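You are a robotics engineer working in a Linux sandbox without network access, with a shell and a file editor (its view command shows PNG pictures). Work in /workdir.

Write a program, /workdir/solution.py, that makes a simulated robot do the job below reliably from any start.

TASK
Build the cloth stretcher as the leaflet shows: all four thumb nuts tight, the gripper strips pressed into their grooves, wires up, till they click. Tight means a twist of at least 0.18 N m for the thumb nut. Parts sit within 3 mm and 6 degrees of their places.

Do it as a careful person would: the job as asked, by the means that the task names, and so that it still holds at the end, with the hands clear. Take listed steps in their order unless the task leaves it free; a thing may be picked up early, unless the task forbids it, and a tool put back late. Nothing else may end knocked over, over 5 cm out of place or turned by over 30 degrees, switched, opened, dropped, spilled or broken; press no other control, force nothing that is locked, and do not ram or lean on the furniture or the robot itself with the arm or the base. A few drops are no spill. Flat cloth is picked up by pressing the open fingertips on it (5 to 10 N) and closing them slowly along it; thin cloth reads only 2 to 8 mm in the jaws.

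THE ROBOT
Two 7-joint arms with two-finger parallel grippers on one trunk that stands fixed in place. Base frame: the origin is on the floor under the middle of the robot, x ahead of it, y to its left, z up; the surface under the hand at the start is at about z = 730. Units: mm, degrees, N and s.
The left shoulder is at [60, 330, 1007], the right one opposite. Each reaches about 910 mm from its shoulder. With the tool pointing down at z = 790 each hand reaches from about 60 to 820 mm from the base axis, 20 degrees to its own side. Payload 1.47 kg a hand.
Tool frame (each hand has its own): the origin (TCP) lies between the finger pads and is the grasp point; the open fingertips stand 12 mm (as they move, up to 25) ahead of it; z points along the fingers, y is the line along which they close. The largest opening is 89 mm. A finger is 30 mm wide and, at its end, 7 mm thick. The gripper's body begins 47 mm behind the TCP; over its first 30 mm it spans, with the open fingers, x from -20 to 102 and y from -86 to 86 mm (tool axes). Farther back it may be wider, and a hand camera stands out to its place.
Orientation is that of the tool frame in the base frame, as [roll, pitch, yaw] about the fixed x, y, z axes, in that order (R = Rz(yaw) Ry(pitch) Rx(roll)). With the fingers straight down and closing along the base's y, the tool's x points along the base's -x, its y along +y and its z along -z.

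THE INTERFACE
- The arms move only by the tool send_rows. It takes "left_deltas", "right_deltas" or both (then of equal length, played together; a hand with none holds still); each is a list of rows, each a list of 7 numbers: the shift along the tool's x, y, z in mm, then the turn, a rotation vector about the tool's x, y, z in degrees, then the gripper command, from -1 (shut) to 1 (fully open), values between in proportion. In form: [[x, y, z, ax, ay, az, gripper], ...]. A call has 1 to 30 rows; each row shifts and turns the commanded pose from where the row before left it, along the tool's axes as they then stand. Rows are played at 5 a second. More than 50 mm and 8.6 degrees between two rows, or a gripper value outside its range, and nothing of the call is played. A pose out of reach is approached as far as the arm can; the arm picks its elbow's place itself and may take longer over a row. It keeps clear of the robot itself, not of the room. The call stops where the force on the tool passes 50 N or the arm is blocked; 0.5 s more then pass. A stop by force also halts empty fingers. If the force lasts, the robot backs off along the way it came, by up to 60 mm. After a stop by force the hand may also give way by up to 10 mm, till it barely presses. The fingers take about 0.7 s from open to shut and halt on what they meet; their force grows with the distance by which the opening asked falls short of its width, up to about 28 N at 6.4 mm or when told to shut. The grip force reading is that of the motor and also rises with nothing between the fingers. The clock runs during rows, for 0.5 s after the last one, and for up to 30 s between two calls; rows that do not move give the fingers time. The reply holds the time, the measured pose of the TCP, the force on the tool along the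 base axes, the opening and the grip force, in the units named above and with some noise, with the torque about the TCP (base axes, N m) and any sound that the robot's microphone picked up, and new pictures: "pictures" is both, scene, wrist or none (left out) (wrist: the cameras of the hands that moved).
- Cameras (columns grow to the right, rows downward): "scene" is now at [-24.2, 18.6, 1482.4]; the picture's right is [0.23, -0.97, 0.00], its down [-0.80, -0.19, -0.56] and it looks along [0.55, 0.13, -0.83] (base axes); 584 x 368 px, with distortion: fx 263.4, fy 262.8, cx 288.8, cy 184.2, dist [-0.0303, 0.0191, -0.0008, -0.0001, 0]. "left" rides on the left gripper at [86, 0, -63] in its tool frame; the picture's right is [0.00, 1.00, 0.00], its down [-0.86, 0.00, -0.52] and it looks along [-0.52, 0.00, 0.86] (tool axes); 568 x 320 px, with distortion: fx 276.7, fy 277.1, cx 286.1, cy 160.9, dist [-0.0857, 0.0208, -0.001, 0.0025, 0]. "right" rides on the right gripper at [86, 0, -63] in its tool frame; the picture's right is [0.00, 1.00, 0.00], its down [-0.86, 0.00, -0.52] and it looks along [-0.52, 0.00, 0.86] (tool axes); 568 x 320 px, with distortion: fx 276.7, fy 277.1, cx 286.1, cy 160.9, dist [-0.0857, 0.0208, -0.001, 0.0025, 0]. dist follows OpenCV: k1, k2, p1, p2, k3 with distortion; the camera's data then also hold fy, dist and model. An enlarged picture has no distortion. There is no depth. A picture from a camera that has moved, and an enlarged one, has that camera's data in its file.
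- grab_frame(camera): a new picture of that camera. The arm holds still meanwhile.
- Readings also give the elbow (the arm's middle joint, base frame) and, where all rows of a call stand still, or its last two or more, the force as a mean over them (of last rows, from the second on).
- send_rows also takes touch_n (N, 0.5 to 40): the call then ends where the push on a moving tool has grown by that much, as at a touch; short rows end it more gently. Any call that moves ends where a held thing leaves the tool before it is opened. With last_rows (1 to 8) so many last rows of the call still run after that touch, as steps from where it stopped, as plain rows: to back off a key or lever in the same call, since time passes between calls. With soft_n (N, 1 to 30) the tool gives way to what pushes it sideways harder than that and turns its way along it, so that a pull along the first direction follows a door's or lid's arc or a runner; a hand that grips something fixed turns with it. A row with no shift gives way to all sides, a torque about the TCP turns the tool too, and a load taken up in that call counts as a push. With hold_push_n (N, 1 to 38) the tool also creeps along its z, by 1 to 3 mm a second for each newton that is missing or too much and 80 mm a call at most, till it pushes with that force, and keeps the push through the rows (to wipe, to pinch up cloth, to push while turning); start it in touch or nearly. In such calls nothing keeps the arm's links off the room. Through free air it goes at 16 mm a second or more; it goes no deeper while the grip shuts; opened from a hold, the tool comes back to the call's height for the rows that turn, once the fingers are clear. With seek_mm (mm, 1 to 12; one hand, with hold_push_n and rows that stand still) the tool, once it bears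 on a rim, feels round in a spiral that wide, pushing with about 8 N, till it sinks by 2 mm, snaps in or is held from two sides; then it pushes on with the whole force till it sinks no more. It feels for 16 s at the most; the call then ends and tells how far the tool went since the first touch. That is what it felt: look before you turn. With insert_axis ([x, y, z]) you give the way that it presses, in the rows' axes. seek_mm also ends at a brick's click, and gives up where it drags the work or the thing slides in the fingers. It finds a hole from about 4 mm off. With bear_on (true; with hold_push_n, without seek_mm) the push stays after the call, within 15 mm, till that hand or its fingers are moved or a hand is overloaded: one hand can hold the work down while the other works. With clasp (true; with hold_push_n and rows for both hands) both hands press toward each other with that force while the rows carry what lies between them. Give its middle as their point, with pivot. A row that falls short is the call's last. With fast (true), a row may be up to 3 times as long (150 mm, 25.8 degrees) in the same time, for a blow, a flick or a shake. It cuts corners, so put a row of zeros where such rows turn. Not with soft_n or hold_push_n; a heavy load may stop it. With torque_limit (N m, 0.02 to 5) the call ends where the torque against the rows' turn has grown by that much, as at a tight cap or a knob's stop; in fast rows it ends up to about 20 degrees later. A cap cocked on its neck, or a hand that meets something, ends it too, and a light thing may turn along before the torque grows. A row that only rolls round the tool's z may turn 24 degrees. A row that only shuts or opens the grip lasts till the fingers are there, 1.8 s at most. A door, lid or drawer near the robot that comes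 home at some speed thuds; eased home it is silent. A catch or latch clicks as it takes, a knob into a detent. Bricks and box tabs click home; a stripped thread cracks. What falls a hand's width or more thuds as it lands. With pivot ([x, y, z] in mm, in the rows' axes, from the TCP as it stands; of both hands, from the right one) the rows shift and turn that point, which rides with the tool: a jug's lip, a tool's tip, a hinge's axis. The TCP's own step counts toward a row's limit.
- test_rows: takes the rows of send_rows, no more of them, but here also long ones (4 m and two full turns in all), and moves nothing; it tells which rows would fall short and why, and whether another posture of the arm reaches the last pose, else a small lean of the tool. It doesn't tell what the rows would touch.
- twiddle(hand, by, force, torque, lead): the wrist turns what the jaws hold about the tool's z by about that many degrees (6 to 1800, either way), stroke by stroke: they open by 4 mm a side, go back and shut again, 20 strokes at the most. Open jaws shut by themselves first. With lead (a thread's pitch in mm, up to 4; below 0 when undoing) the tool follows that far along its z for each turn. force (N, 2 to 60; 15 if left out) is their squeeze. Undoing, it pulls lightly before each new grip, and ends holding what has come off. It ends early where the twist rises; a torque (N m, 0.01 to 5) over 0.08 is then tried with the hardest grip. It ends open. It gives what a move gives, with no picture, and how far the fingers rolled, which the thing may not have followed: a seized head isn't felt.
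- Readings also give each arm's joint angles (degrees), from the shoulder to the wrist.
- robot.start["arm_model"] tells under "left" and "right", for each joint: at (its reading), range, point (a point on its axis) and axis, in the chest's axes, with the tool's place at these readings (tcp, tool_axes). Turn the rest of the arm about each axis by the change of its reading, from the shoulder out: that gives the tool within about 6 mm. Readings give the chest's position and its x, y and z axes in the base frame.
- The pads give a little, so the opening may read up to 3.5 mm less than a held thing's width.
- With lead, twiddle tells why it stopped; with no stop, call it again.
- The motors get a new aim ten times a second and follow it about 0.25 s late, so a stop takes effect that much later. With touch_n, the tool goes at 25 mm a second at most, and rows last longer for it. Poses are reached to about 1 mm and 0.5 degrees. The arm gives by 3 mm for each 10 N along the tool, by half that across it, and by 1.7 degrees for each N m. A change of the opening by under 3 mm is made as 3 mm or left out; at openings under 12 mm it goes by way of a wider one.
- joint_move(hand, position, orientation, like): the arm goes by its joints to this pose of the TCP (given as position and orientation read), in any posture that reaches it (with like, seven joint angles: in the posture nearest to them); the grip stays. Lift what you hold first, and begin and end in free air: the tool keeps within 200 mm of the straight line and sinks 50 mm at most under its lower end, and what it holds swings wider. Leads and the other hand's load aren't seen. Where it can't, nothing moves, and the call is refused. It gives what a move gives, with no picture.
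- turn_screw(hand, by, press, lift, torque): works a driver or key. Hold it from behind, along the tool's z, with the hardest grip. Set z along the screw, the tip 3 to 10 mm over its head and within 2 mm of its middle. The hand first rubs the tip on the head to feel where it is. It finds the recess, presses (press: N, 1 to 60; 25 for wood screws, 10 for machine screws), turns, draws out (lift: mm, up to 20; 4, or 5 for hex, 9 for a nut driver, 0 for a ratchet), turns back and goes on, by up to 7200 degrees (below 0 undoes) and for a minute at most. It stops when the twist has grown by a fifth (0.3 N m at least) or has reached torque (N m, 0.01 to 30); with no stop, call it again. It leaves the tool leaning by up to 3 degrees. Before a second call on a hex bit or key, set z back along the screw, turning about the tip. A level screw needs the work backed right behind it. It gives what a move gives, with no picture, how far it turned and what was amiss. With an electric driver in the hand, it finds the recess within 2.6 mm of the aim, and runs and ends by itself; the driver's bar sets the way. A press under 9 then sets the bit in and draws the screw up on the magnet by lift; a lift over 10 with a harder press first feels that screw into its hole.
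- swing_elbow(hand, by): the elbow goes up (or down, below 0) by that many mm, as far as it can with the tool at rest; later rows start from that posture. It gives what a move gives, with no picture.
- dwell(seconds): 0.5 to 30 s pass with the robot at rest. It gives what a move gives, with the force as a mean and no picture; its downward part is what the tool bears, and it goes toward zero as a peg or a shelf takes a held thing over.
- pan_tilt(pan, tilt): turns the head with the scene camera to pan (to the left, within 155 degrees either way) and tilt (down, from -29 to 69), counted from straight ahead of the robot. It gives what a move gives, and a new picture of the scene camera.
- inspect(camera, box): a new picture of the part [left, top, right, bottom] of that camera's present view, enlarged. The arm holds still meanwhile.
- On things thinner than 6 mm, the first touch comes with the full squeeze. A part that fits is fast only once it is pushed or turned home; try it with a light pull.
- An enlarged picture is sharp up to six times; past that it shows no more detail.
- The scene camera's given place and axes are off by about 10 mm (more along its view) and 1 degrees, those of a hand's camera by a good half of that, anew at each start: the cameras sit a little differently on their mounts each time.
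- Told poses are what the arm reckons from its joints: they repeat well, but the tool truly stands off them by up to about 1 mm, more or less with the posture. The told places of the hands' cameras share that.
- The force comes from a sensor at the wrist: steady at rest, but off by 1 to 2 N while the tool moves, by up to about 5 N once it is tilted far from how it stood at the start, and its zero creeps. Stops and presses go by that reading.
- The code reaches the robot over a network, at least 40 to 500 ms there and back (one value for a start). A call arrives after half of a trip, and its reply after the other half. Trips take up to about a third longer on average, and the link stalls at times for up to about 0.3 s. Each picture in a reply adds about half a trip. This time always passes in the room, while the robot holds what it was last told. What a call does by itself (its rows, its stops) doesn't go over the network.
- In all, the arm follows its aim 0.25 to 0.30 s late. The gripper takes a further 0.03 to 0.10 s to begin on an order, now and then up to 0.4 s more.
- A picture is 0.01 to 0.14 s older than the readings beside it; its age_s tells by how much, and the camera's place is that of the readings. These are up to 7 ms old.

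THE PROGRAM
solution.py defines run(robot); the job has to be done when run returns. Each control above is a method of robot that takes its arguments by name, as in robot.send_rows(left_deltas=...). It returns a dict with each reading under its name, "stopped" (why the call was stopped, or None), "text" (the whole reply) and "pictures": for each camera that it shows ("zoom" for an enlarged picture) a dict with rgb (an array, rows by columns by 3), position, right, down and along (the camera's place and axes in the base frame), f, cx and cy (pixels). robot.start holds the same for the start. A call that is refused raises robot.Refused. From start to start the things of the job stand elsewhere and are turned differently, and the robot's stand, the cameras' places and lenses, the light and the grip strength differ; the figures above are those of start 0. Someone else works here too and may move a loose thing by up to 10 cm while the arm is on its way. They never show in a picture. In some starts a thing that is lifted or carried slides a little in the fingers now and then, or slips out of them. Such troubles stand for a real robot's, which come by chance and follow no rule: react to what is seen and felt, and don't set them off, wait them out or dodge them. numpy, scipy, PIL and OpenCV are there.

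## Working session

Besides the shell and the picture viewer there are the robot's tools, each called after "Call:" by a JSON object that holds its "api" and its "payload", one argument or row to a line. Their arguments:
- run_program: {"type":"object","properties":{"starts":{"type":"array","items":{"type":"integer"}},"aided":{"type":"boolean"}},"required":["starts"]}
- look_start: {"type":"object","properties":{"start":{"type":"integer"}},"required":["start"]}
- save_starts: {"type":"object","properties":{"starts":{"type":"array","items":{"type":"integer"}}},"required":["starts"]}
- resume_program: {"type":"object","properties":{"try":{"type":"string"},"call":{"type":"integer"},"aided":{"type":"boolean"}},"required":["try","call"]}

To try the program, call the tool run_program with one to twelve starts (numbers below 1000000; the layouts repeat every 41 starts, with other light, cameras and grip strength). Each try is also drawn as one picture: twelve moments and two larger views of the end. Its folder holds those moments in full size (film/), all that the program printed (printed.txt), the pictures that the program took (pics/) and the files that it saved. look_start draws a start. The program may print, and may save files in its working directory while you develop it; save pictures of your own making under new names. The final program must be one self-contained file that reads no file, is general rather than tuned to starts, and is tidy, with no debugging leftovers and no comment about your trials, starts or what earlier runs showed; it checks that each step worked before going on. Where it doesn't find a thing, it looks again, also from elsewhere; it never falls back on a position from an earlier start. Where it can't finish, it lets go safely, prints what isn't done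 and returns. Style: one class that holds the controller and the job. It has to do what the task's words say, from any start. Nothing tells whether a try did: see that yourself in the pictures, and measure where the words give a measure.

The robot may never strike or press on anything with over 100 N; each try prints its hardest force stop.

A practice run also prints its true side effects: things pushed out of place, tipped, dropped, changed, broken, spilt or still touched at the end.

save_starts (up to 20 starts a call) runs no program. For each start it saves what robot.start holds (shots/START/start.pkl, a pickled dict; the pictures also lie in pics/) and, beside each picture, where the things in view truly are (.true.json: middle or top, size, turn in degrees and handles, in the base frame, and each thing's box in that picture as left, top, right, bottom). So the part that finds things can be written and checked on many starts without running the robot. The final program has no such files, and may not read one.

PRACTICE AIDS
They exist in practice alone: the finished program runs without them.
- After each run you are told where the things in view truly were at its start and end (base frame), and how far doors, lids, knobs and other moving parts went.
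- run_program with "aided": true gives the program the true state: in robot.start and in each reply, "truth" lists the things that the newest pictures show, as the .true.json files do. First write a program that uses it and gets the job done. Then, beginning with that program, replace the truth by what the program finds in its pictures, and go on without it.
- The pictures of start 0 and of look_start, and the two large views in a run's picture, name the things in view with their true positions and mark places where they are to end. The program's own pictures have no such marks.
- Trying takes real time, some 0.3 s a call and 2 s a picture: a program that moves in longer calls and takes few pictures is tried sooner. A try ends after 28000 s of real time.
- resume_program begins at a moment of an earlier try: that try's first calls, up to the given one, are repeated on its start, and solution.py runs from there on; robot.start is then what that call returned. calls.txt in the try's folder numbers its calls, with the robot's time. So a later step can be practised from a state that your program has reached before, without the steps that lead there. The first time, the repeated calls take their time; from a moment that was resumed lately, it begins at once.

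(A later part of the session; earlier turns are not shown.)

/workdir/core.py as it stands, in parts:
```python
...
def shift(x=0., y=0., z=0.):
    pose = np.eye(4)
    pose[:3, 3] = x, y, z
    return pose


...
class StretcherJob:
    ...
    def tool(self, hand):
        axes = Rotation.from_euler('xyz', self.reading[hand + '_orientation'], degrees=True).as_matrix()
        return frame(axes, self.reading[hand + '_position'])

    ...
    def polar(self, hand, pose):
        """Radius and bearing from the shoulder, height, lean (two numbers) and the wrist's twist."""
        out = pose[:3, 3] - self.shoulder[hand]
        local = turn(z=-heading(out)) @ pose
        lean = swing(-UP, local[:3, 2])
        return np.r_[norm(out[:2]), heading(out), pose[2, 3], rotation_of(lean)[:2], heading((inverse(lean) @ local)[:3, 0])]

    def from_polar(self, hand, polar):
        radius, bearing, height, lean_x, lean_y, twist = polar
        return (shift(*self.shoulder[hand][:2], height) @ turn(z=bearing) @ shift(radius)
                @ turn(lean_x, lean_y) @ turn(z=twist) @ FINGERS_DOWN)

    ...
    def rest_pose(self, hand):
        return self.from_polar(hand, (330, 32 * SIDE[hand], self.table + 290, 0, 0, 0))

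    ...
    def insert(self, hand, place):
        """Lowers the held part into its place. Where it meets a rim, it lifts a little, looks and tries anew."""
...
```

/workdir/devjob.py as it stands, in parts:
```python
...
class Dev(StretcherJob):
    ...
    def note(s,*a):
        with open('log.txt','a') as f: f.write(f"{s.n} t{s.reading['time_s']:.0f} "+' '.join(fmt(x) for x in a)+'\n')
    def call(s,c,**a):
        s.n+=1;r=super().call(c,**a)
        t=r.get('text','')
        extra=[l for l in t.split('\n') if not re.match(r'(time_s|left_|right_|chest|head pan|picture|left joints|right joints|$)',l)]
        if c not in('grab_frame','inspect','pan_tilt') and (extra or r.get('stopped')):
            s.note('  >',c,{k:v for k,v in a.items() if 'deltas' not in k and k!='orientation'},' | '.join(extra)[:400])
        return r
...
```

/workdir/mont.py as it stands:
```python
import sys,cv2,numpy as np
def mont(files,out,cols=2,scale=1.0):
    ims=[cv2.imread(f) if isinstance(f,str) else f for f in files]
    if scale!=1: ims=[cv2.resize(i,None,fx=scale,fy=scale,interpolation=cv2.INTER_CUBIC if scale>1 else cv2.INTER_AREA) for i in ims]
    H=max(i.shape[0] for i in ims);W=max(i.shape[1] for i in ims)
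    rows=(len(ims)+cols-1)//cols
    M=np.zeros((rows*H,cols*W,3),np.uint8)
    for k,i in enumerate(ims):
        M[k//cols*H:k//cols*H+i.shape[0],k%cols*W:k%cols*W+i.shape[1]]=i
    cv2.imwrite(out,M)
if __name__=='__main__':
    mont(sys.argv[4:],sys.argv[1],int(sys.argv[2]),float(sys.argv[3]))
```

```bash
cd /workdir && grep -B2 "TROUBLE the nut does not sit" runs/024_start[01]/log.txt | cut -c1-260; n=$(grep "TROUBLE the nut does not sit" runs/024_start0/log.txt | cut -d' ' -f1); m=$(grep "TROUBLE the nut does not sit" runs/024_start1/log.txt | cut -d' ' -f1); python mont.py /tmp/a.png 2 1.3 runs/024_start0/ov/0${n}_sight_* runs/024_start1/ov/0${m}_sight_*
```

```text
runs/024_start0/log.txt-633 t1217 sight {share=0.47 count=178} part [-0.08 0.1 -0.14 -0.14 -0.08 0. ] base [-0.08 -0.29 0.1 ] ends [[0.08 0.1 2.86] [0.08 0.1 2.8 ]] tilt 0.06 0.11 sh 0.84 0.91 0.95 0.82 0.56 0.00 0.89 0.28 0.88 0.00 0.00 0.47
runs/024_start0/log.txt-633 t1217 confirm {share=0.47 count=178} [[0.08 0.1 2.86] [0.08 0.1 2.8 ]]
runs/024_start0/log.txt:633 t1217 TROUBLE the nut does not sit in its place
--
runs/024_start1/log.txt-511 t755 sight {share=0.43 count=187} part [ 0.09 -0.26 -0.29 -0.16 -0.11 -0. ] base [-0.31 0.78 -0.16] ends [[-0.82 -0.7 6.3 ] [-0.82 -0.9 6.22]] tilt 1.52 0.00 sh 0.80 0.65 1.00 0.88 0.72 0.73 0.36 0.00 0.00 0.44
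runs/024_start1/log.txt-511 t755 confirm {share=0.43 count=187} [[-0.82 -0.7 6.3 ] [-0.82 -0.9 6.22]]
runs/024_start1/log.txt:511 t755 TROUBLE the nut does not sit in its place
```

View /tmp/a.png

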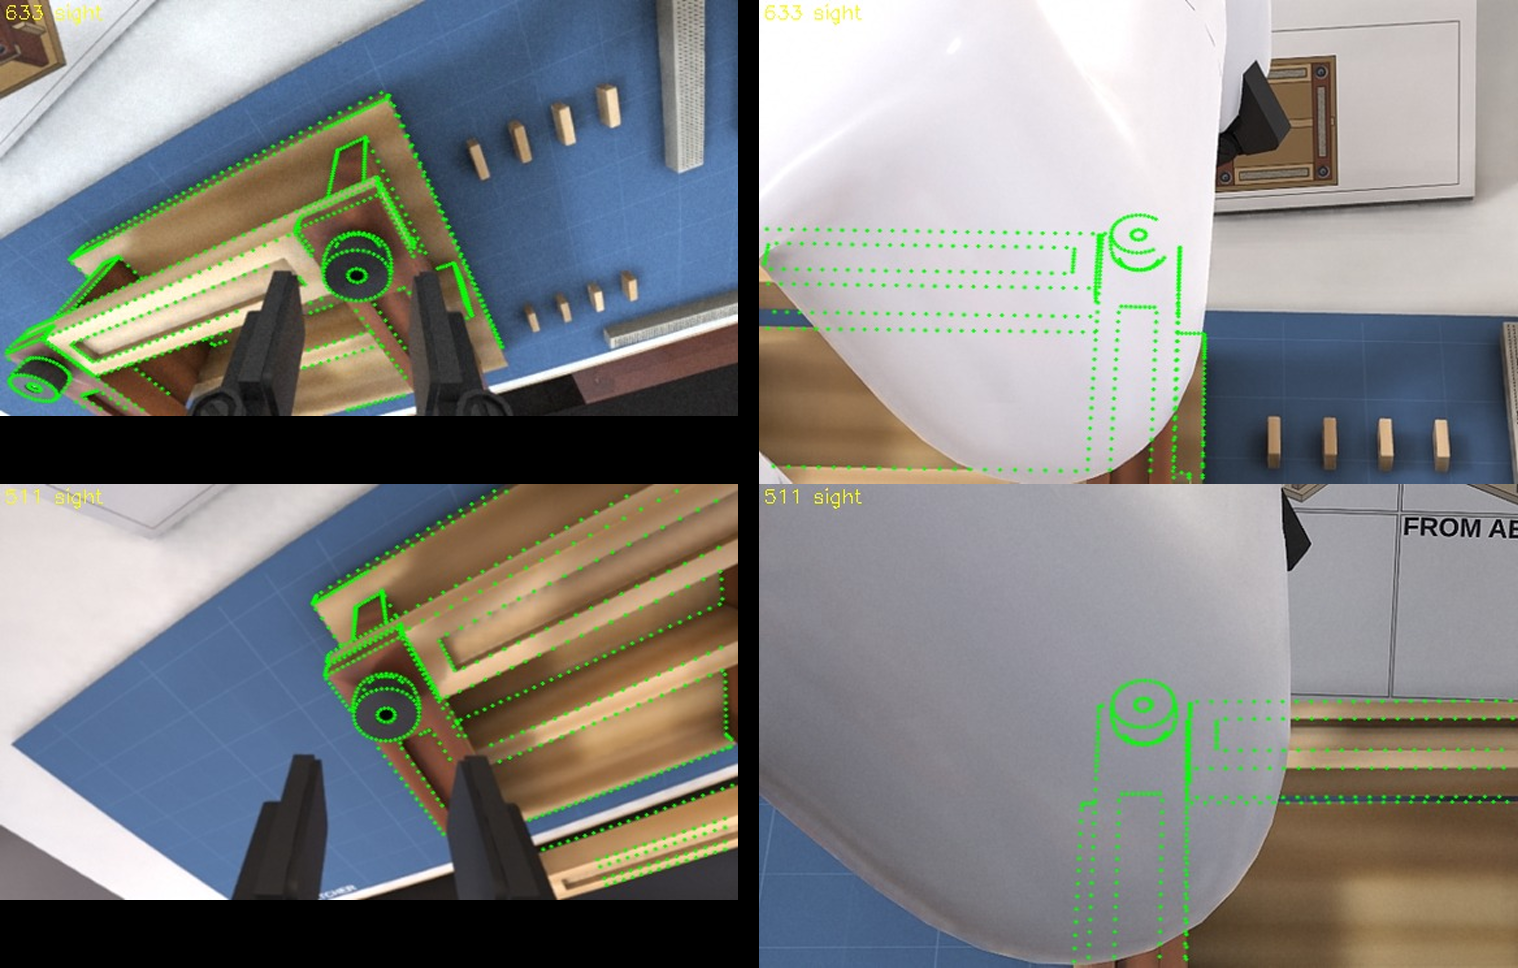

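```bash
cd /workdir && grep -vE " (insert|sight|feel|taken|confirm|>|room|watch)" runs/024_start8/log.txt | awk '$1>1075' | tr -s ' ' | cut -c1-215
```

```text
1098 t2036 PRESS
1111 t2058 pressed snap [-4.6 -4.1 22.6 -0.15 0.09 0.02] [ 0.59 0.31 -0.3 ]
1115 t2062 ADD strip cpu 158.14 real 1457.01
1119 t2068 identify {kind=strip pose=[ 454.17 -344.73 738.01 -0. -0. 167.67] tint=0.93} {share=0.99 count=176} tilt 0.00
1119 t2068 take strip {hand=right grasp={tool=[ -0. 0. 31.89 0. 180. 0. ] cost=0.00} opening=30.00 cost=0.38}
1278 t2252 TROUBLE the strip does not go into its place
1281 t2258 way_down cpu 0.17
1281 t2258 put_down right [251.87 140.65 737.86 -0.01 0.01 -90.1 ]
1297 t2273 stock 2.74 st[252 143]0.94 st[ 391 -486]0.86 st[ 205 -243]0.52 3
1301 t2287 identify {kind=strip pose=[ 195.36 -230.94 738.02 62.66 78.71 78.71] tint=0.94} {share=0.55 count=175} tilt 90.00
1301 t2287 TROUBLE no strip lies where one was seen
1313 t2294 stock 2.64 st[252 144]0.94 st[ 390 -486]0.76 st[ 205 -243]0.49 3
1313 t2294 ADD strip cpu 195.14 real 1647.54
1317 t2307 identify {kind=strip pose=[250.83 143.34 738.15 0. -0. 90.07] tint=0.93} {share=0.97 count=181} tilt 0.00
1317 t2307 take strip {hand=right grasp={tool=[ 20. 0. 31.89 180. -0. -0. ] cost=0.20} opening=30.00 cost=0.60}
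1476 t2488 TROUBLE the strip does not go into its place
1479 t2494 way_down cpu 0.18
1479 t2494 put_down right [251.87 140.65 737.86 0.01 0.01 89.9 ]
1495 t2509 stock 2.44 st[251 143]0.92 st[ 388 -485]0.65 st[ 206 -257]0.48 3
1495 t2509 ADD strip cpu 228.39 real 1820.80
1499 t2524 identify {kind=strip pose=[ 216.43 -256.12 729.43 -22.57 -19.95 94.32] tint=0.90} {share=0.55 count=207} tilt 26.76
1499 t2524 TROUBLE no strip lies where one was seen
1511 t2531 stock 2.53 st[251 143]0.91 st[ 391 -487]0.86 3
1511 t2531 ADD strip cpu 232.45 real 1833.07
1515 t2541 identify {kind=strip pose=[ 388.41 -482.05 734.42 2.89 -4.96 157.25] tint=0.99} {share=0.87 count=201} tilt 4.10
1515 t2541 take strip {hand=right grasp={tool=[ -0. -0. 31.89 -0. -180. -0. ] cost=0.00} opening=30.00 cost=0.59}
1674 t2727 TROUBLE the strip does not go into its place
1677 t2732 way_down cpu 0.21
1677 t2732 put_down right [ 251.36 -159.35 737.86 -0.01 0.01 -90.1 ]
1693 t2746 stock 3.01 st[250 143]0.91 st[ 250 -158]0.88 st[ 204 -221]0.57 3
1697 t2762 identify {kind=strip pose=[ 200.63 -221.48 735.27 64.76 78.91 78.05] tint=0.94} {share=0.63 count=200} tilt 91.37
1697 t2762 ADD strip cpu 267.62 real 2016.57
1701 t2767 identify {kind=strip pose=[ 250.87 -157.54 737.52 0. -0. 90.1 ] tint=0.79} {share=0.99 count=178} tilt 0.00
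1701 t2767 take strip {hand=left grasp={tool=[-20. -0. 31.89 0. 180. 0. ] cost=0.20} opening=30.00 cost=0.92}
1729 t2803 PRESS
1742 t2824 pressed snap [-2.9 4.6 24.4 0.25 0.09 0.01] [ 0.37 -0.49 0.15]
1747 t2828 ADD strip cpu 277.05 real 2071.18
1751 t2837 identify {kind=strip pose=[ 201.08 -220.31 732.59 22.14 26.14 99.44] tint=0.94} {share=0.66 count=208} tilt 29.98
1751 t2837 ASIDE strip
1751 t2837 way_down cpu 0.18
1751 t2837 aside False
1751 t2837 TROUBLE there is no way to take the strip to its place
1763 t2846 stock 2.60 st[251 143]0.93 st[ 745 -262]0.46 3
1763 t2846 ADD strip cpu 283.66 real 2085.34
1767 t2859 identify {kind=strip pose=[250.19 142.98 737.83 0. -0. 89.84] tint=0.94} {share=0.97 count=181} tilt 0.00
1767 t2859 take strip {hand=right grasp={tool=[ 20. -0. 31.89 180. -0. 0. ] cost=0.20} opening=30.00 cost=0.61}
1801 t2902 PRESS
1815 t2925 pressed snap [-3.2 -4.3 22.5 -0.09 0.1 0.01] [-0.26 0.02 -0.67]
1820 t2929 ADD strip cpu 294.17 real 2148.90
1824 t2938 identify {kind=strip pose=[ 741.86 -262.29 737.95 41.98 100.66 100.66] tint=0.99} {share=0.24 count=197} tilt 90.00
1824 t2938 TROUBLE no strip lies where one was seen
1836 t2944 stock 2.62 st[ 211 -218]0.55 3
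1836 t2944 ADD strip cpu 298.40 real 2159.97
1840 t2959 identify {kind=strip pose=[ 202.58 -210.96 734.15 18.47 19.86 101.58] tint=0.96} {share=0.61 count=206} tilt 23.64
1840 t2959 ASIDE strip
1840 t2959 way_down cpu 0.63
1840 t2959 take strip {hand=right grasp={tool=[ 54.63 -0. 36.54 171.19 0. -55.62] cost=3.73} opening=30.00 cost=4.88}
1843 t2968 TROUBLE the strip is no longer where it was
1856 t2978 stock 2.59 st[ 209 -284]0.49 3
1856 t2978 ADD strip cpu 304.49 real 2177.37
1860 t2993 identify {kind=strip pose=[ 217.55 -281.26 729.83 -21.29 -20.19 95.49] tint=0.80} {share=0.46 count=206} tilt 25.98
1860 t2993 TROUBLE no strip lies where one was seen
1872 t3000 stock 2.56 st[ 209 -184]0.48 3
1872 t3000 ADD strip cpu 308.83 real 2189.36
1876 t3014 identify {kind=strip pose=[ 216.33 -191.76 734.57 -13.06 -19.67 81.59] tint=0.87} {share=0.60 count=207} tilt 21.63
1876 t3014 ASIDE strip
1876 t3014 way_down cpu 0.61
1876 t3014 take strip {hand=right grasp={tool=[ 54.63 -0. 36.54 171.19 0. -55.62] cost=3.73} opening=30.00 cost=4.48}
1884 t3032 TROUBLE the fingers did not close well on the strip
1896 t3038 stock 2.52 st[ 205 -220]0.60 3
1900 t3053 identify {kind=strip pose=[ 199.12 -219.39 738.95 64.71 78.13 79.05] tint=0.97} {share=0.62 count=201} tilt 90.60
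1900 t3053 ADD strip cpu 315.28 real 2213.54
1904 t3061 identify {kind=strip pose=[ 200.44 -217.99 732.74 20.21 24.22 100.52] tint=0.94} {share=0.67 count=208} tilt 27.55
1904 t3061 ASIDE strip
1904 t3061 way_down cpu 0.23
1904 t3061 take strip {hand=left grasp={tool=[ 58.5 0. 35.55 -0. -132. -0. ] cost=5.35} opening=23.00 cost=7.02}
1909 t3071 TROUBLE the fingers met something beside the strip
1923 t3082 stock 2.39 st[ 203 -215]0.51 3
1923 t3082 ADD strip cpu 320.91 real 2230.74
1927 t3096 identify {kind=strip pose=[ 200.42 -215.77 737.91 62.72 77.12 78.88] tint=0.97} {share=0.68 count=179} tilt 88.97
1927 t3096 ASIDE strip
1927 t3096 ROLL
1927 t3096 take strip {hand=left grasp={tool=[ 40. 23.84 6.5 -0. 127.28 -127.28] cost=0.79} opening=27.00 cost=1.66}
1932 t3108 TROUBLE the fingers met something beside the strip
1935 t3115 END cpu 325.42 real 2244.60
```

```bash
cd /workdir && grep -vE " (insert|sight|taken|confirm|room|watch)" runs/024_start3/log.txt | grep -v "changed by as" | awk '$1<100 || ($1>385 && $1<440) || ($1>636 && $1<690)' | tr -s ' ' | cut -c1-215; grep -B6 "slid too far" runs/024_start2/log.txt | tr -s ' ' | cut -c1-215
```

```text
0 t0 UNWIND left (61.30 -24.90 -22.90 120.20 -9.50 83.10 -138.50)
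3 t5 UNWIND right (96.90 -36.30 -68.60 116.40 -34.00 80.50 -140.80)
38 t40 stock 8.64 ch[ 652 -138]0.97 ch[ 651 -192]0.94 si[624 369]0.99 si[532 392]0.96 br[654 211]0.98 cr[700 369]0.98 cr[800 417]0.94 st[ 482 -130]0.97 st[ 740 -299]0.97 st[ 734 -405]0.97 st[ 739 -249]0.96 nu[459 -2
42 t56 identify {kind=strip pose=[ 483.55 -130.72 738.7 0. -0. 98.09] tint=0.91} {share=0.74 count=178} tilt 0.00
42 t56 ASIDE strip
42 t56 way_down cpu 0.29
42 t56 take strip {hand=right grasp={tool=[ 40. 0. 31.89 180. 0. -0. ] cost=0.79} opening=30.00 cost=0.79}
49 t65 feel {share=0.67 count=49} moved [-0.01 0.02 0.01 0.01 0. 0. ]
49 t65 put_down right [ 500.76 -209.45 738.81 -0.01 0.01 -90.25]
51 t71 feel {share=0.90 count=50} moved [-2.85 -0.05 0.58 -0.01 -1.17 -0.03]
55 t77 aside True
60 t85 identify {kind=nut pose=[458.83 -28.15 730.67 -0. -0. -0.12] tint=1.00} {share=0.89 count=152} tilt 0.00
60 t85 ASIDE nut
60 t85 way_down cpu 0.27
60 t85 take nut {hand=right grasp={tool=[ 0. -0. 27.25 -180. -0.18 0. ] cost=0.00} opening=40.00 cost=0.74}
68 t100 feel {share=0.93 count=98} moved [-0. -0.07 -0.04 -0.01 -0. 0. ]
68 t100 put_down right [ 550.54 -259.67 738.81 -0.01 0.01 -90.25]
70 t104 feel {share=0.83 count=98} moved [-0.22 -0.08 -0.2 -0.02 0.02 -0. ]
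74 t110 aside True
78 t116 identify {kind=nut pose=[ 823.33 -115.81 738.77 -0. 0. 179.98] tint=0.94} {share=0.98 count=165} tilt 0.00
78 t116 ASIDE nut
78 t116 way_down cpu 0.07
78 t116 aside False
78 t116 ADD cheek cpu 23.46 real 102.96
83 t130 identify {kind=cheek pose=[ 652.02 -138.04 738.43 -0. -0. -0.21] tint=0.90} {share=0.86 count=541} tilt 0.00
83 t130 take cheek {hand=right grasp={tool=[-26. 0. 59.9 180. 0. -0. ] cost=0.33} opening=32.00 cost=1.09}
91 t143 feel {share=0.80 count=54} moved [-0.02 0.06 -0.02 0.08 0.01 0.09]
392 t407 SLIDE [-60. -15.]
404 t426 slid [605.34 29. 738.73 0. 0.02 -0.08]
404 t426 ADD cross rail cpu 47.42 real 311.67
408 t431 identify {kind=cross rail pose=[696.6 366.79 738.5 -0. 0. 89.77] tint=0.92} {share=1.00 count=606} tilt 0.01
408 t431 take cross rail {hand=left grasp={tool=[ -0. 0. 27.15 0. 180. 0. ] cost=0.00} opening=50.00 cost=0.35}
414 t439 > send_rows {} stopped in row 5 (left hand): the held thing left the tool; the commanded pose is now the measured one
414 t439 TROUBLE the cross rail slipped out of the fingers
426 t444 stock 5.56 si[626 370]0.97 si[532 392]0.97 cr[700 369]0.98 cr[802 418]0.95 st[ 733 -404]0.98 st[ 741 -249]0.95 st[ 740 -299]0.94 st[ 500 -213]0.91 nu[ 833 -118]1.00 nu[ 551 -262]1.00 nu[ 575 -333]1.00 nu[ 5
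426 t444 ADD cross rail cpu 55.16 real 334.67
430 t457 identify {kind=cross rail pose=[797.5 416.38 738.47 0. 0. 63.89] tint=0.96} {share=0.99 count=604} tilt 0.00
430 t457 take cross rail {hand=left grasp={tool=[-30.02 -0. 29.95 179.01 -0. 18.82] cost=0.97} opening=50.00 cost=1.62}
437 t467 feel {share=0.99 count=78} moved [-0. 0.16 0.01 0.07 -0.01 -0.09]
639 t987 ADD nut cpu 86.62 real 737.37
643 t994 identify {kind=nut pose=[ 824.21 -118.7 739.55 -5.86 24.82 176.92] tint=0.91} {share=0.70 count=180} tilt 16.41
643 t994 ASIDE nut
643 t994 way_down cpu 0.05
643 t994 aside False
643 t994 TROUBLE there is no way to take the nut to its place
655 t1000 stock 3.54 st[ 734 -405]0.98 st[ 740 -300]0.97 st[ 739 -249]0.95 st[ 499 -212]0.89 nu[ 832 -118]1.00 nu[ 551 -421]0.77 3
655 t1000 ADD nut cpu 93.15 real 750.84
659 t1010 identify {kind=nut pose=[ 556.19 -409.62 742.49 91.29 2.5 -2.36] tint=0.96} {share=0.68 count=150} tilt 91.31
659 t1010 ASIDE nut
659 t1010 way_down cpu 1.05
659 t1010 take nut {hand=right grasp={tool=[ -1.01 18.66 16.64 82.89 87.48 -55.19] cost=1.64} opening=40.00 cost=2.03}
666 t1020 feel {share=0.71 count=112} moved [-7.09 -0.03 0.04 0.01 3.78 0.05]
666 t1020 put_down right [499.12 215.37 745.66 22.26 24.69 87.51]
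668 t1027 feel {share=0.70 count=112} moved [-0.04 -0.02 -0.01 -0. -0.01 0. ]
672 t1032 aside True
677 t1042 identify {kind=nut pose=[493.48 215.08 738.41 -0. -0. -0.81] tint=0.87} {share=0.88 count=152} tilt 0.00
677 t1042 take nut {hand=left grasp={tool=[ 0. -0. 27.25 -155.25 -91.09 0. ] cost=0.00} opening=40.00 cost=0.79}
684 t1052 feel {share=0.91 count=93} moved [-0.27 0.12 -0.19 0.02 0.02 0. ]
643 t1204 room cpu 0.02
643 t1204 ADD nut cpu 79.29 real 819.99
648 t1213 identify {kind=nut pose=[ 693.71 -360.1 730.02 0. -0. 0.28] tint=0.97} {share=0.80 count=152} tilt 0.00
648 t1213 take nut {hand=right grasp={tool=[ 0. 0. 27.25 109.23 -143.07 0. ] cost=0.00} opening=40.00 cost=1.46}
655 t1222 feel {share=0.75 count=92} moved [-0.82 0.14 -0.85 0.04 2.67 0.09]
655 t1222 taken w 24.40
655 t1222 TROUBLE the nut has slid too far in the fingers
```

```bash
cd /workdir && d=runs/024_start8/ov; python mont.py /tmp/a.png 2 1.3 $d/1697_id_* $d/1751_id_* $d/1927_id_*
```

```text
(no output)
```

View /tmp/a.png

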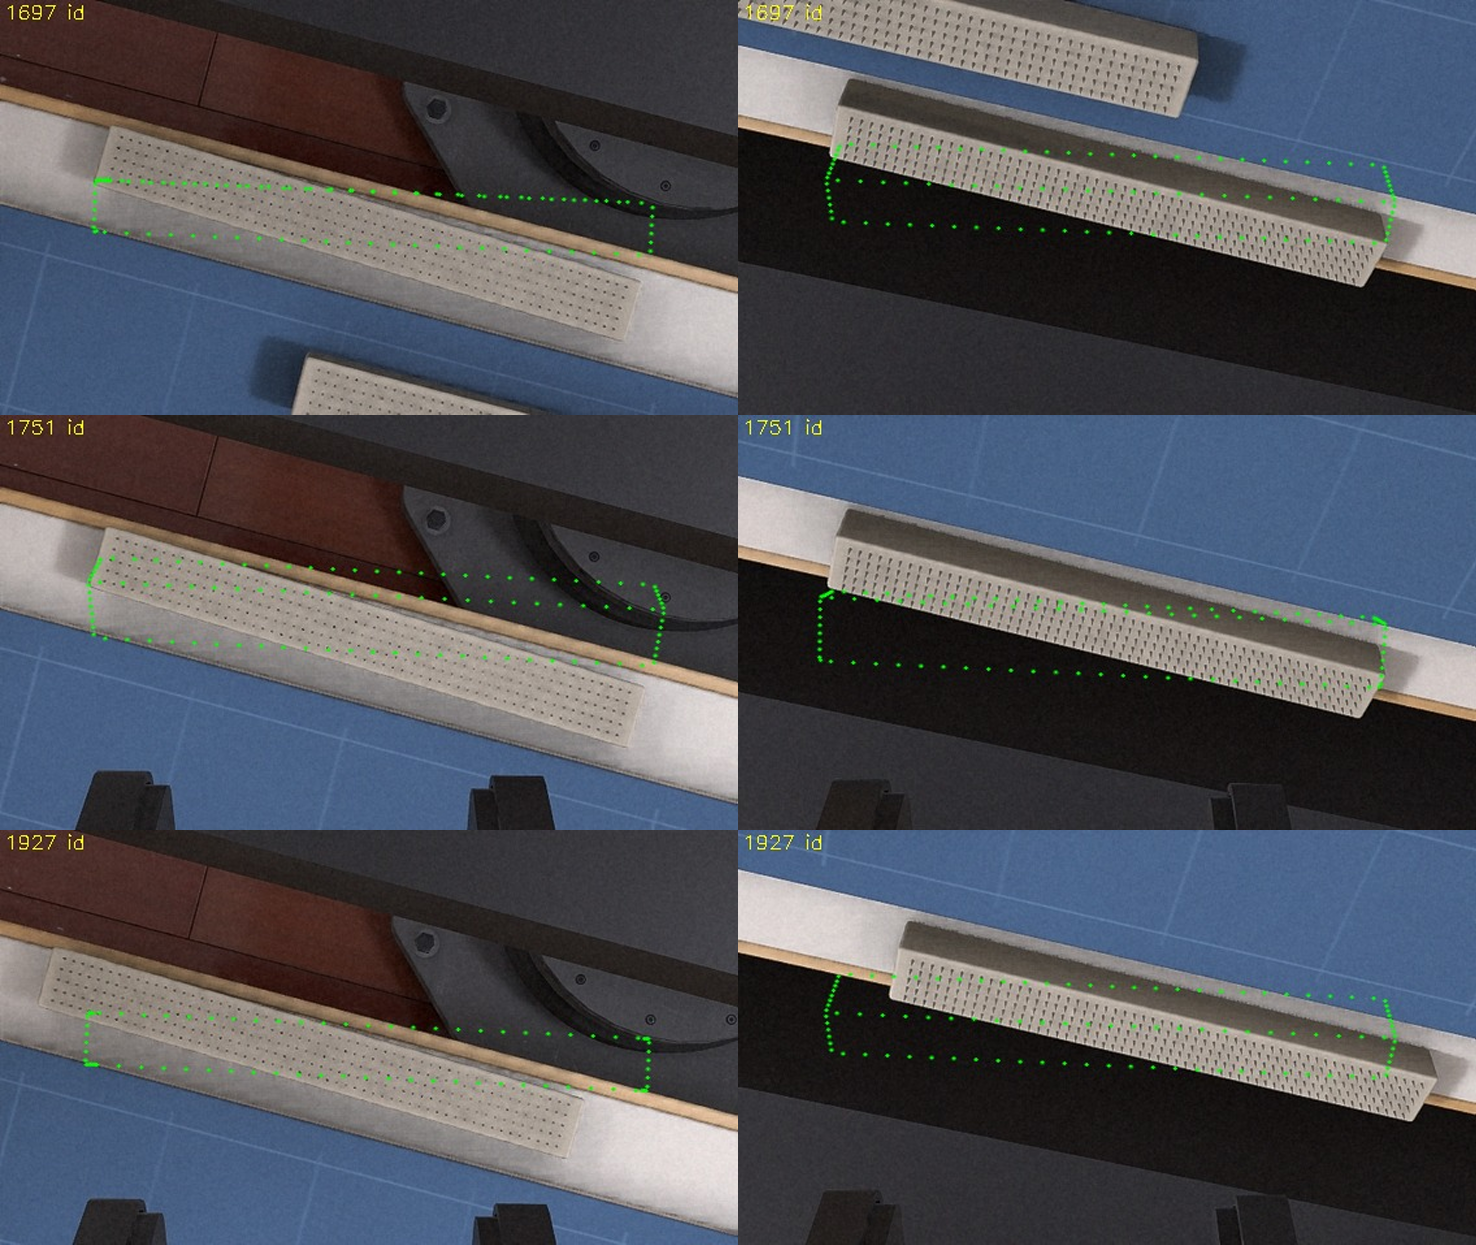

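```bash
cd /workdir && ls shots | tr '\n' ' '; python mont.py /tmp/a.png 4 0.75 $(for s in 0 1 2 3 4 5 6 7 8 9 10 11 12 13 14 15 16 17 18 19; do ls shots/$s/pics/*scene.png | head -1; done)
```

```text
0 1 10 11 12 13 14 15 16 17 18 19 2 3 4 5 6 7 8 9 
```

View /tmp/a.png

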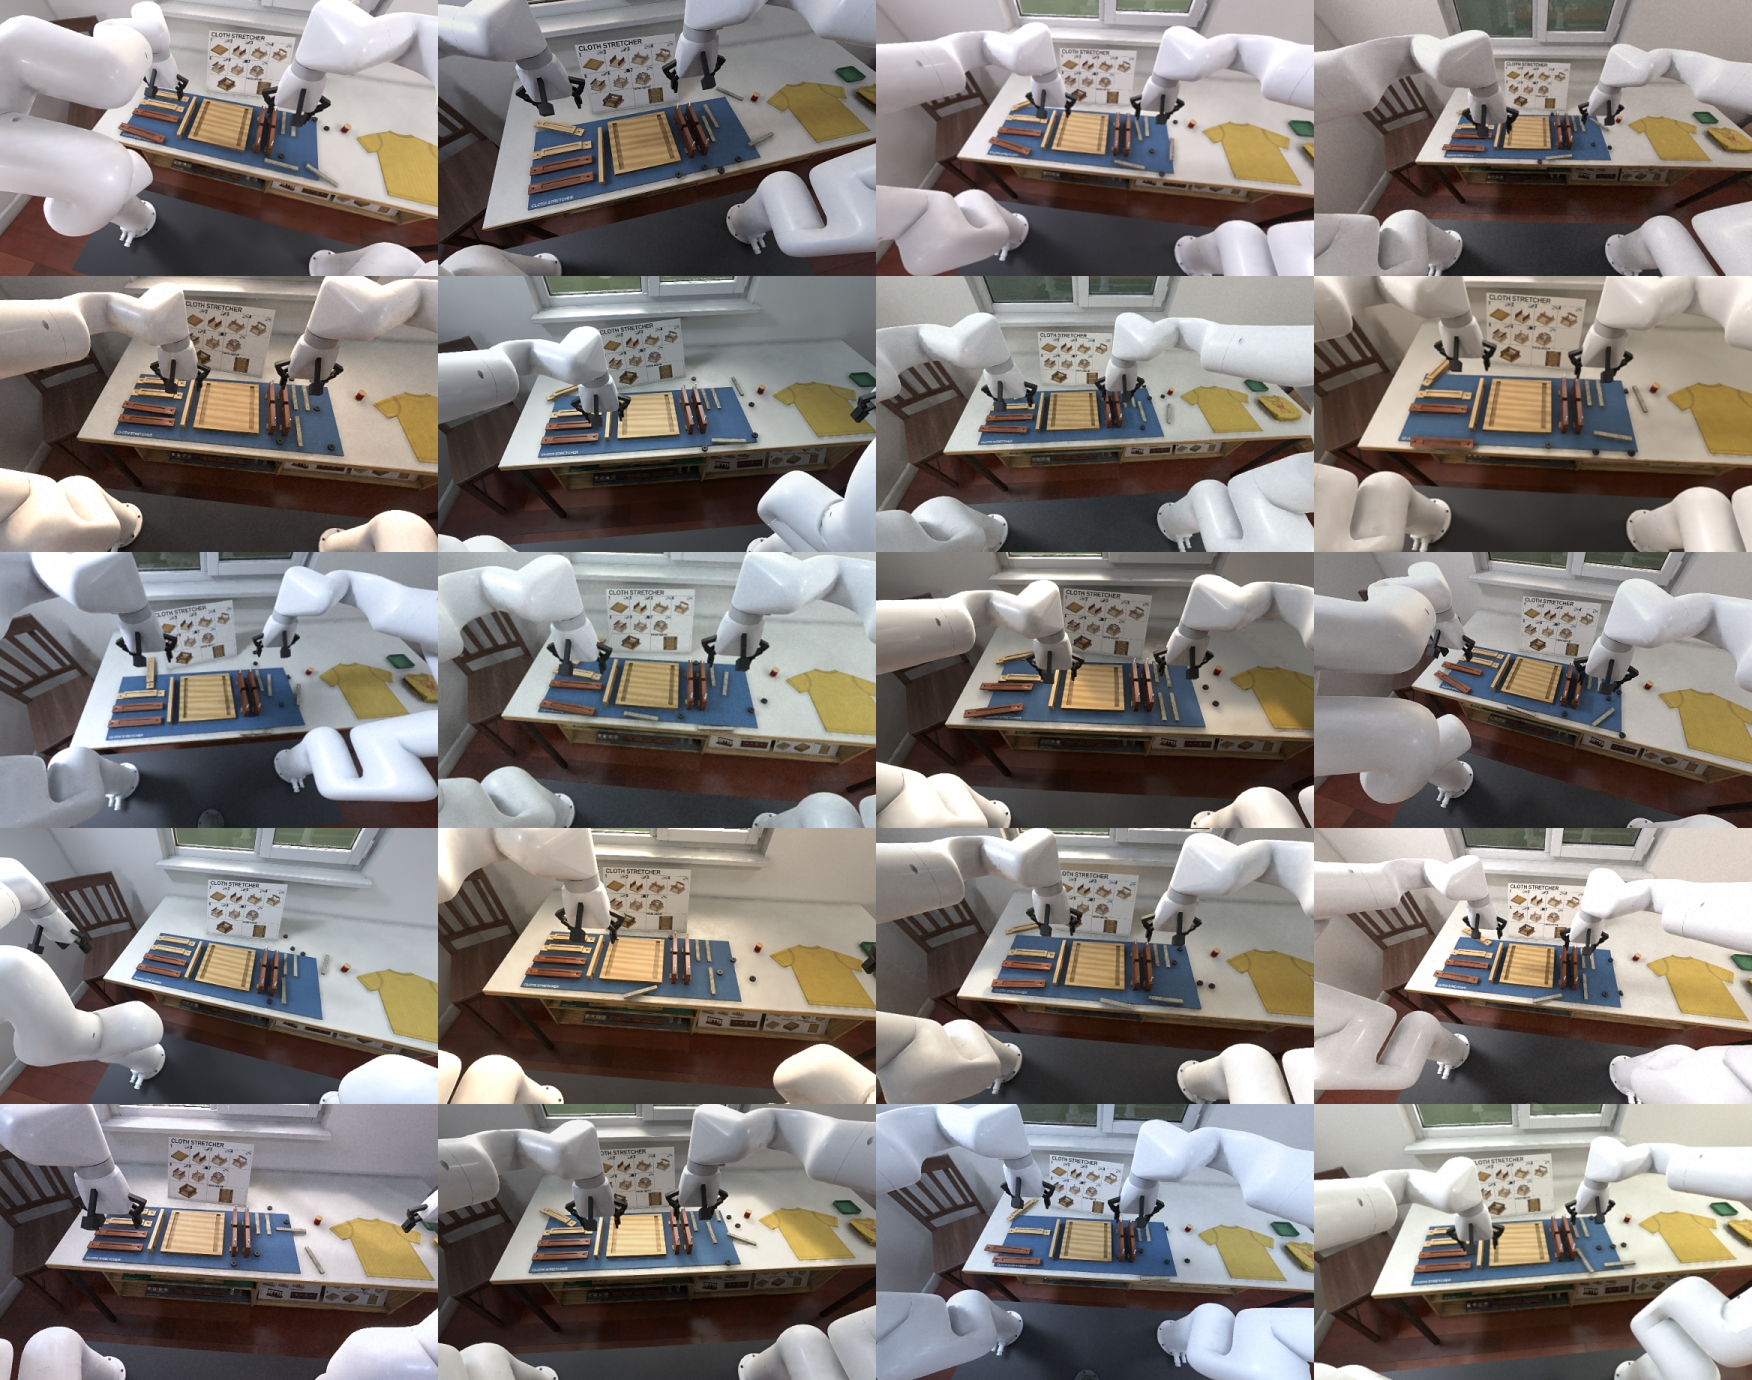

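```bash
cd /workdir && cat > exp2.py <<'E'
import sys
sys.path.insert(0,'/workdir')
from devjob import *
def run(robot):
    j=Dev(robot);h='left';j.grip[h]=-1.
    def jm(tag,P,like):
        try:
            a=dict(like=like) if like else {}
            j.call('joint_move',hand=h,position=P[:3,3].tolist(),orientation=Rotation.from_matrix(P[:3,:3]).as_euler('xyz',degrees=True).tolist(),**a)
            j.note(tag,'OK',j.reading['left_joint angles'],j.polar(h,j.tool(h)));return True
        except Trouble as e: j.note(tag,e)
    j.note(j.reading['left_joint angles'],j.polar(h,j.tool(h)))
    p=j.polar(h,j.tool(h));p[2]=1020
    N=[-32,-15,0,125,0,70,0]
    for tag,P in [('rest',j.rest_pose(h)),('here high',j.from_polar(h,p)),('rest high',shift(z=150)@j.rest_pose(h)),('out',j.from_polar(h,(560,0,1100,0,-60,0))),('out2',j.from_polar(h,(500,0,1050,0,-45,0))),('out3',j.from_polar(h,(600,0,1150,0,-80,0)))]:
        if jm(tag,P,N): break
    jm('rest',j.rest_pose(h),N)
E
cp exp2.py solution.py
```

```text
(no output)
```

Call:
{"api": "resume_program", "payload": {
  "try": "024_start12",
  "call": 113
}}

```text
start 12: the program ran to its end; ended at 202 s after 7 calls; force stops 0; side effects: gf brace is still touched; picture: runs/026_start12/film.png
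truly, at the start (base frame, mm): side cheek middle [552.0, -38.0, 788.0], turned 0.0 degrees; side cheek middle [552.0, -92.0, 788.0], turned 0.0 degrees; brace middle [552.0, 311.0, 756.0], turned 0.0 degrees; cross rail middle [672.0, 468.0, 747.0], turned -90.0 degrees; cross rail middle [597.0, 468.0, 747.0], turned -90.0 degrees; side rail middle [522.0, 468.0, 747.0], turned -90.0 degrees; side rail middle [447.0, 468.0, 747.0], turned -90.0 degrees; thumb nut middle [406.0, -86.0, 745.0], turned 34.0 degrees; thumb nut middle [862.0, -148.0, 737.0], turned -130.0 degrees; thumb nut middle [741.0, -242.0, 737.0], turned -82.0 degrees; thumb nut middle [768.0, -188.0, 737.0], turned 63.0 degrees; gripper strip middle [640.0, -148.0, 746.0], turned 0.0 degrees; gripper strip middle [640.0, -198.0, 746.0], turned 0.0 degrees; gripper strip middle [693.0, -352.0, 738.0], turned -15.0 degrees; gripper strip middle [479.0, -145.0, 746.0], turned 3.0 degrees; yellow t-shirt middle [566.0, -710.0, 732.0], its own corners (two of the hem, then the upper outer ends) [[383.0, -845.0, 732.0], [384.0, -576.0, 735.0], [653.0, -501.0, 733.0], [653.0, -919.0, 733.0]], the middle of its top edge [726.0, -710.0, 732.0], 100% lying open
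truly, at the end (base frame, mm): side cheek middle [562.0, 240.0, 796.0], turned 0.0 degrees; side cheek middle [562.0, 40.0, 796.0], turned 0.0 degrees; brace middle [419.0, 554.0, 950.0], turned 32.0 degrees; cross rail middle [672.0, 468.0, 747.0], turned -90.0 degrees; cross rail middle [597.0, 468.0, 747.0], turned -90.0 degrees; side rail middle [522.0, 468.0, 747.0], turned -90.0 degrees; side rail middle [447.0, 468.0, 747.0], turned -90.0 degrees; thumb nut middle [406.0, -86.0, 745.0], turned 34.0 degrees; thumb nut middle [862.0, -148.0, 737.0], turned -130.0 degrees; thumb nut middle [741.0, -242.0, 737.0], turned -82.0 degrees; thumb nut middle [768.0, -188.0, 737.0], turned 63.0 degrees; gripper strip middle [640.0, -148.0, 746.0], turned 0.0 degrees; gripper strip middle [640.0, -198.0, 746.0], turned 0.0 degrees; gripper strip middle [693.0, -352.0, 738.0], turned -15.0 degrees; gripper strip middle [479.0, -145.0, 746.0], turned 3.0 degrees; yellow t-shirt middle [566.0, -710.0, 732.0], its own corners (two of the hem, then the upper outer ends) [[383.0, -845.0, 732.0], [384.0, -576.0, 735.0], [653.0, -501.0, 733.0], [653.0, -919.0, 733.0]], the middle of its top edge [726.0, -710.0, 732.0], 100% lying open
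```

```bash
cd /workdir; d=$(ls -d runs/* | tail -1); echo $d; cut -c1-330 $d/log.txt
```

```text
runs/026_start12
0 t189 (75.80 73.50 -113.00 108.60 -109.90 -94.60 175.10) [418.74 -18.97 974.5 7.16 -8.93 52.7 ]
1 t189 rest joint_move was refused: it found no way there; nothing moved
2 t189 here high joint_move was refused: it found no way there; nothing moved
3 t189 rest high joint_move was refused: it found no way there; nothing moved
4 t189 out joint_move was refused: it found no way there; nothing moved
5 t189 out2 joint_move was refused: it found no way there; nothing moved
6 t198 out3 OK (-98.20 -25.00 79.60 132.00 -34.60 -41.40 50.10) [ 599.8 -0.04 1149.8 -0.11 -80. 0.1 ]
7 t202 rest OK (-31.20 -29.00 -0.80 135.20 -0.20 73.80 0.30) [ 330.16 32.03 1020.1 -0.2 0.1 0.07]
```

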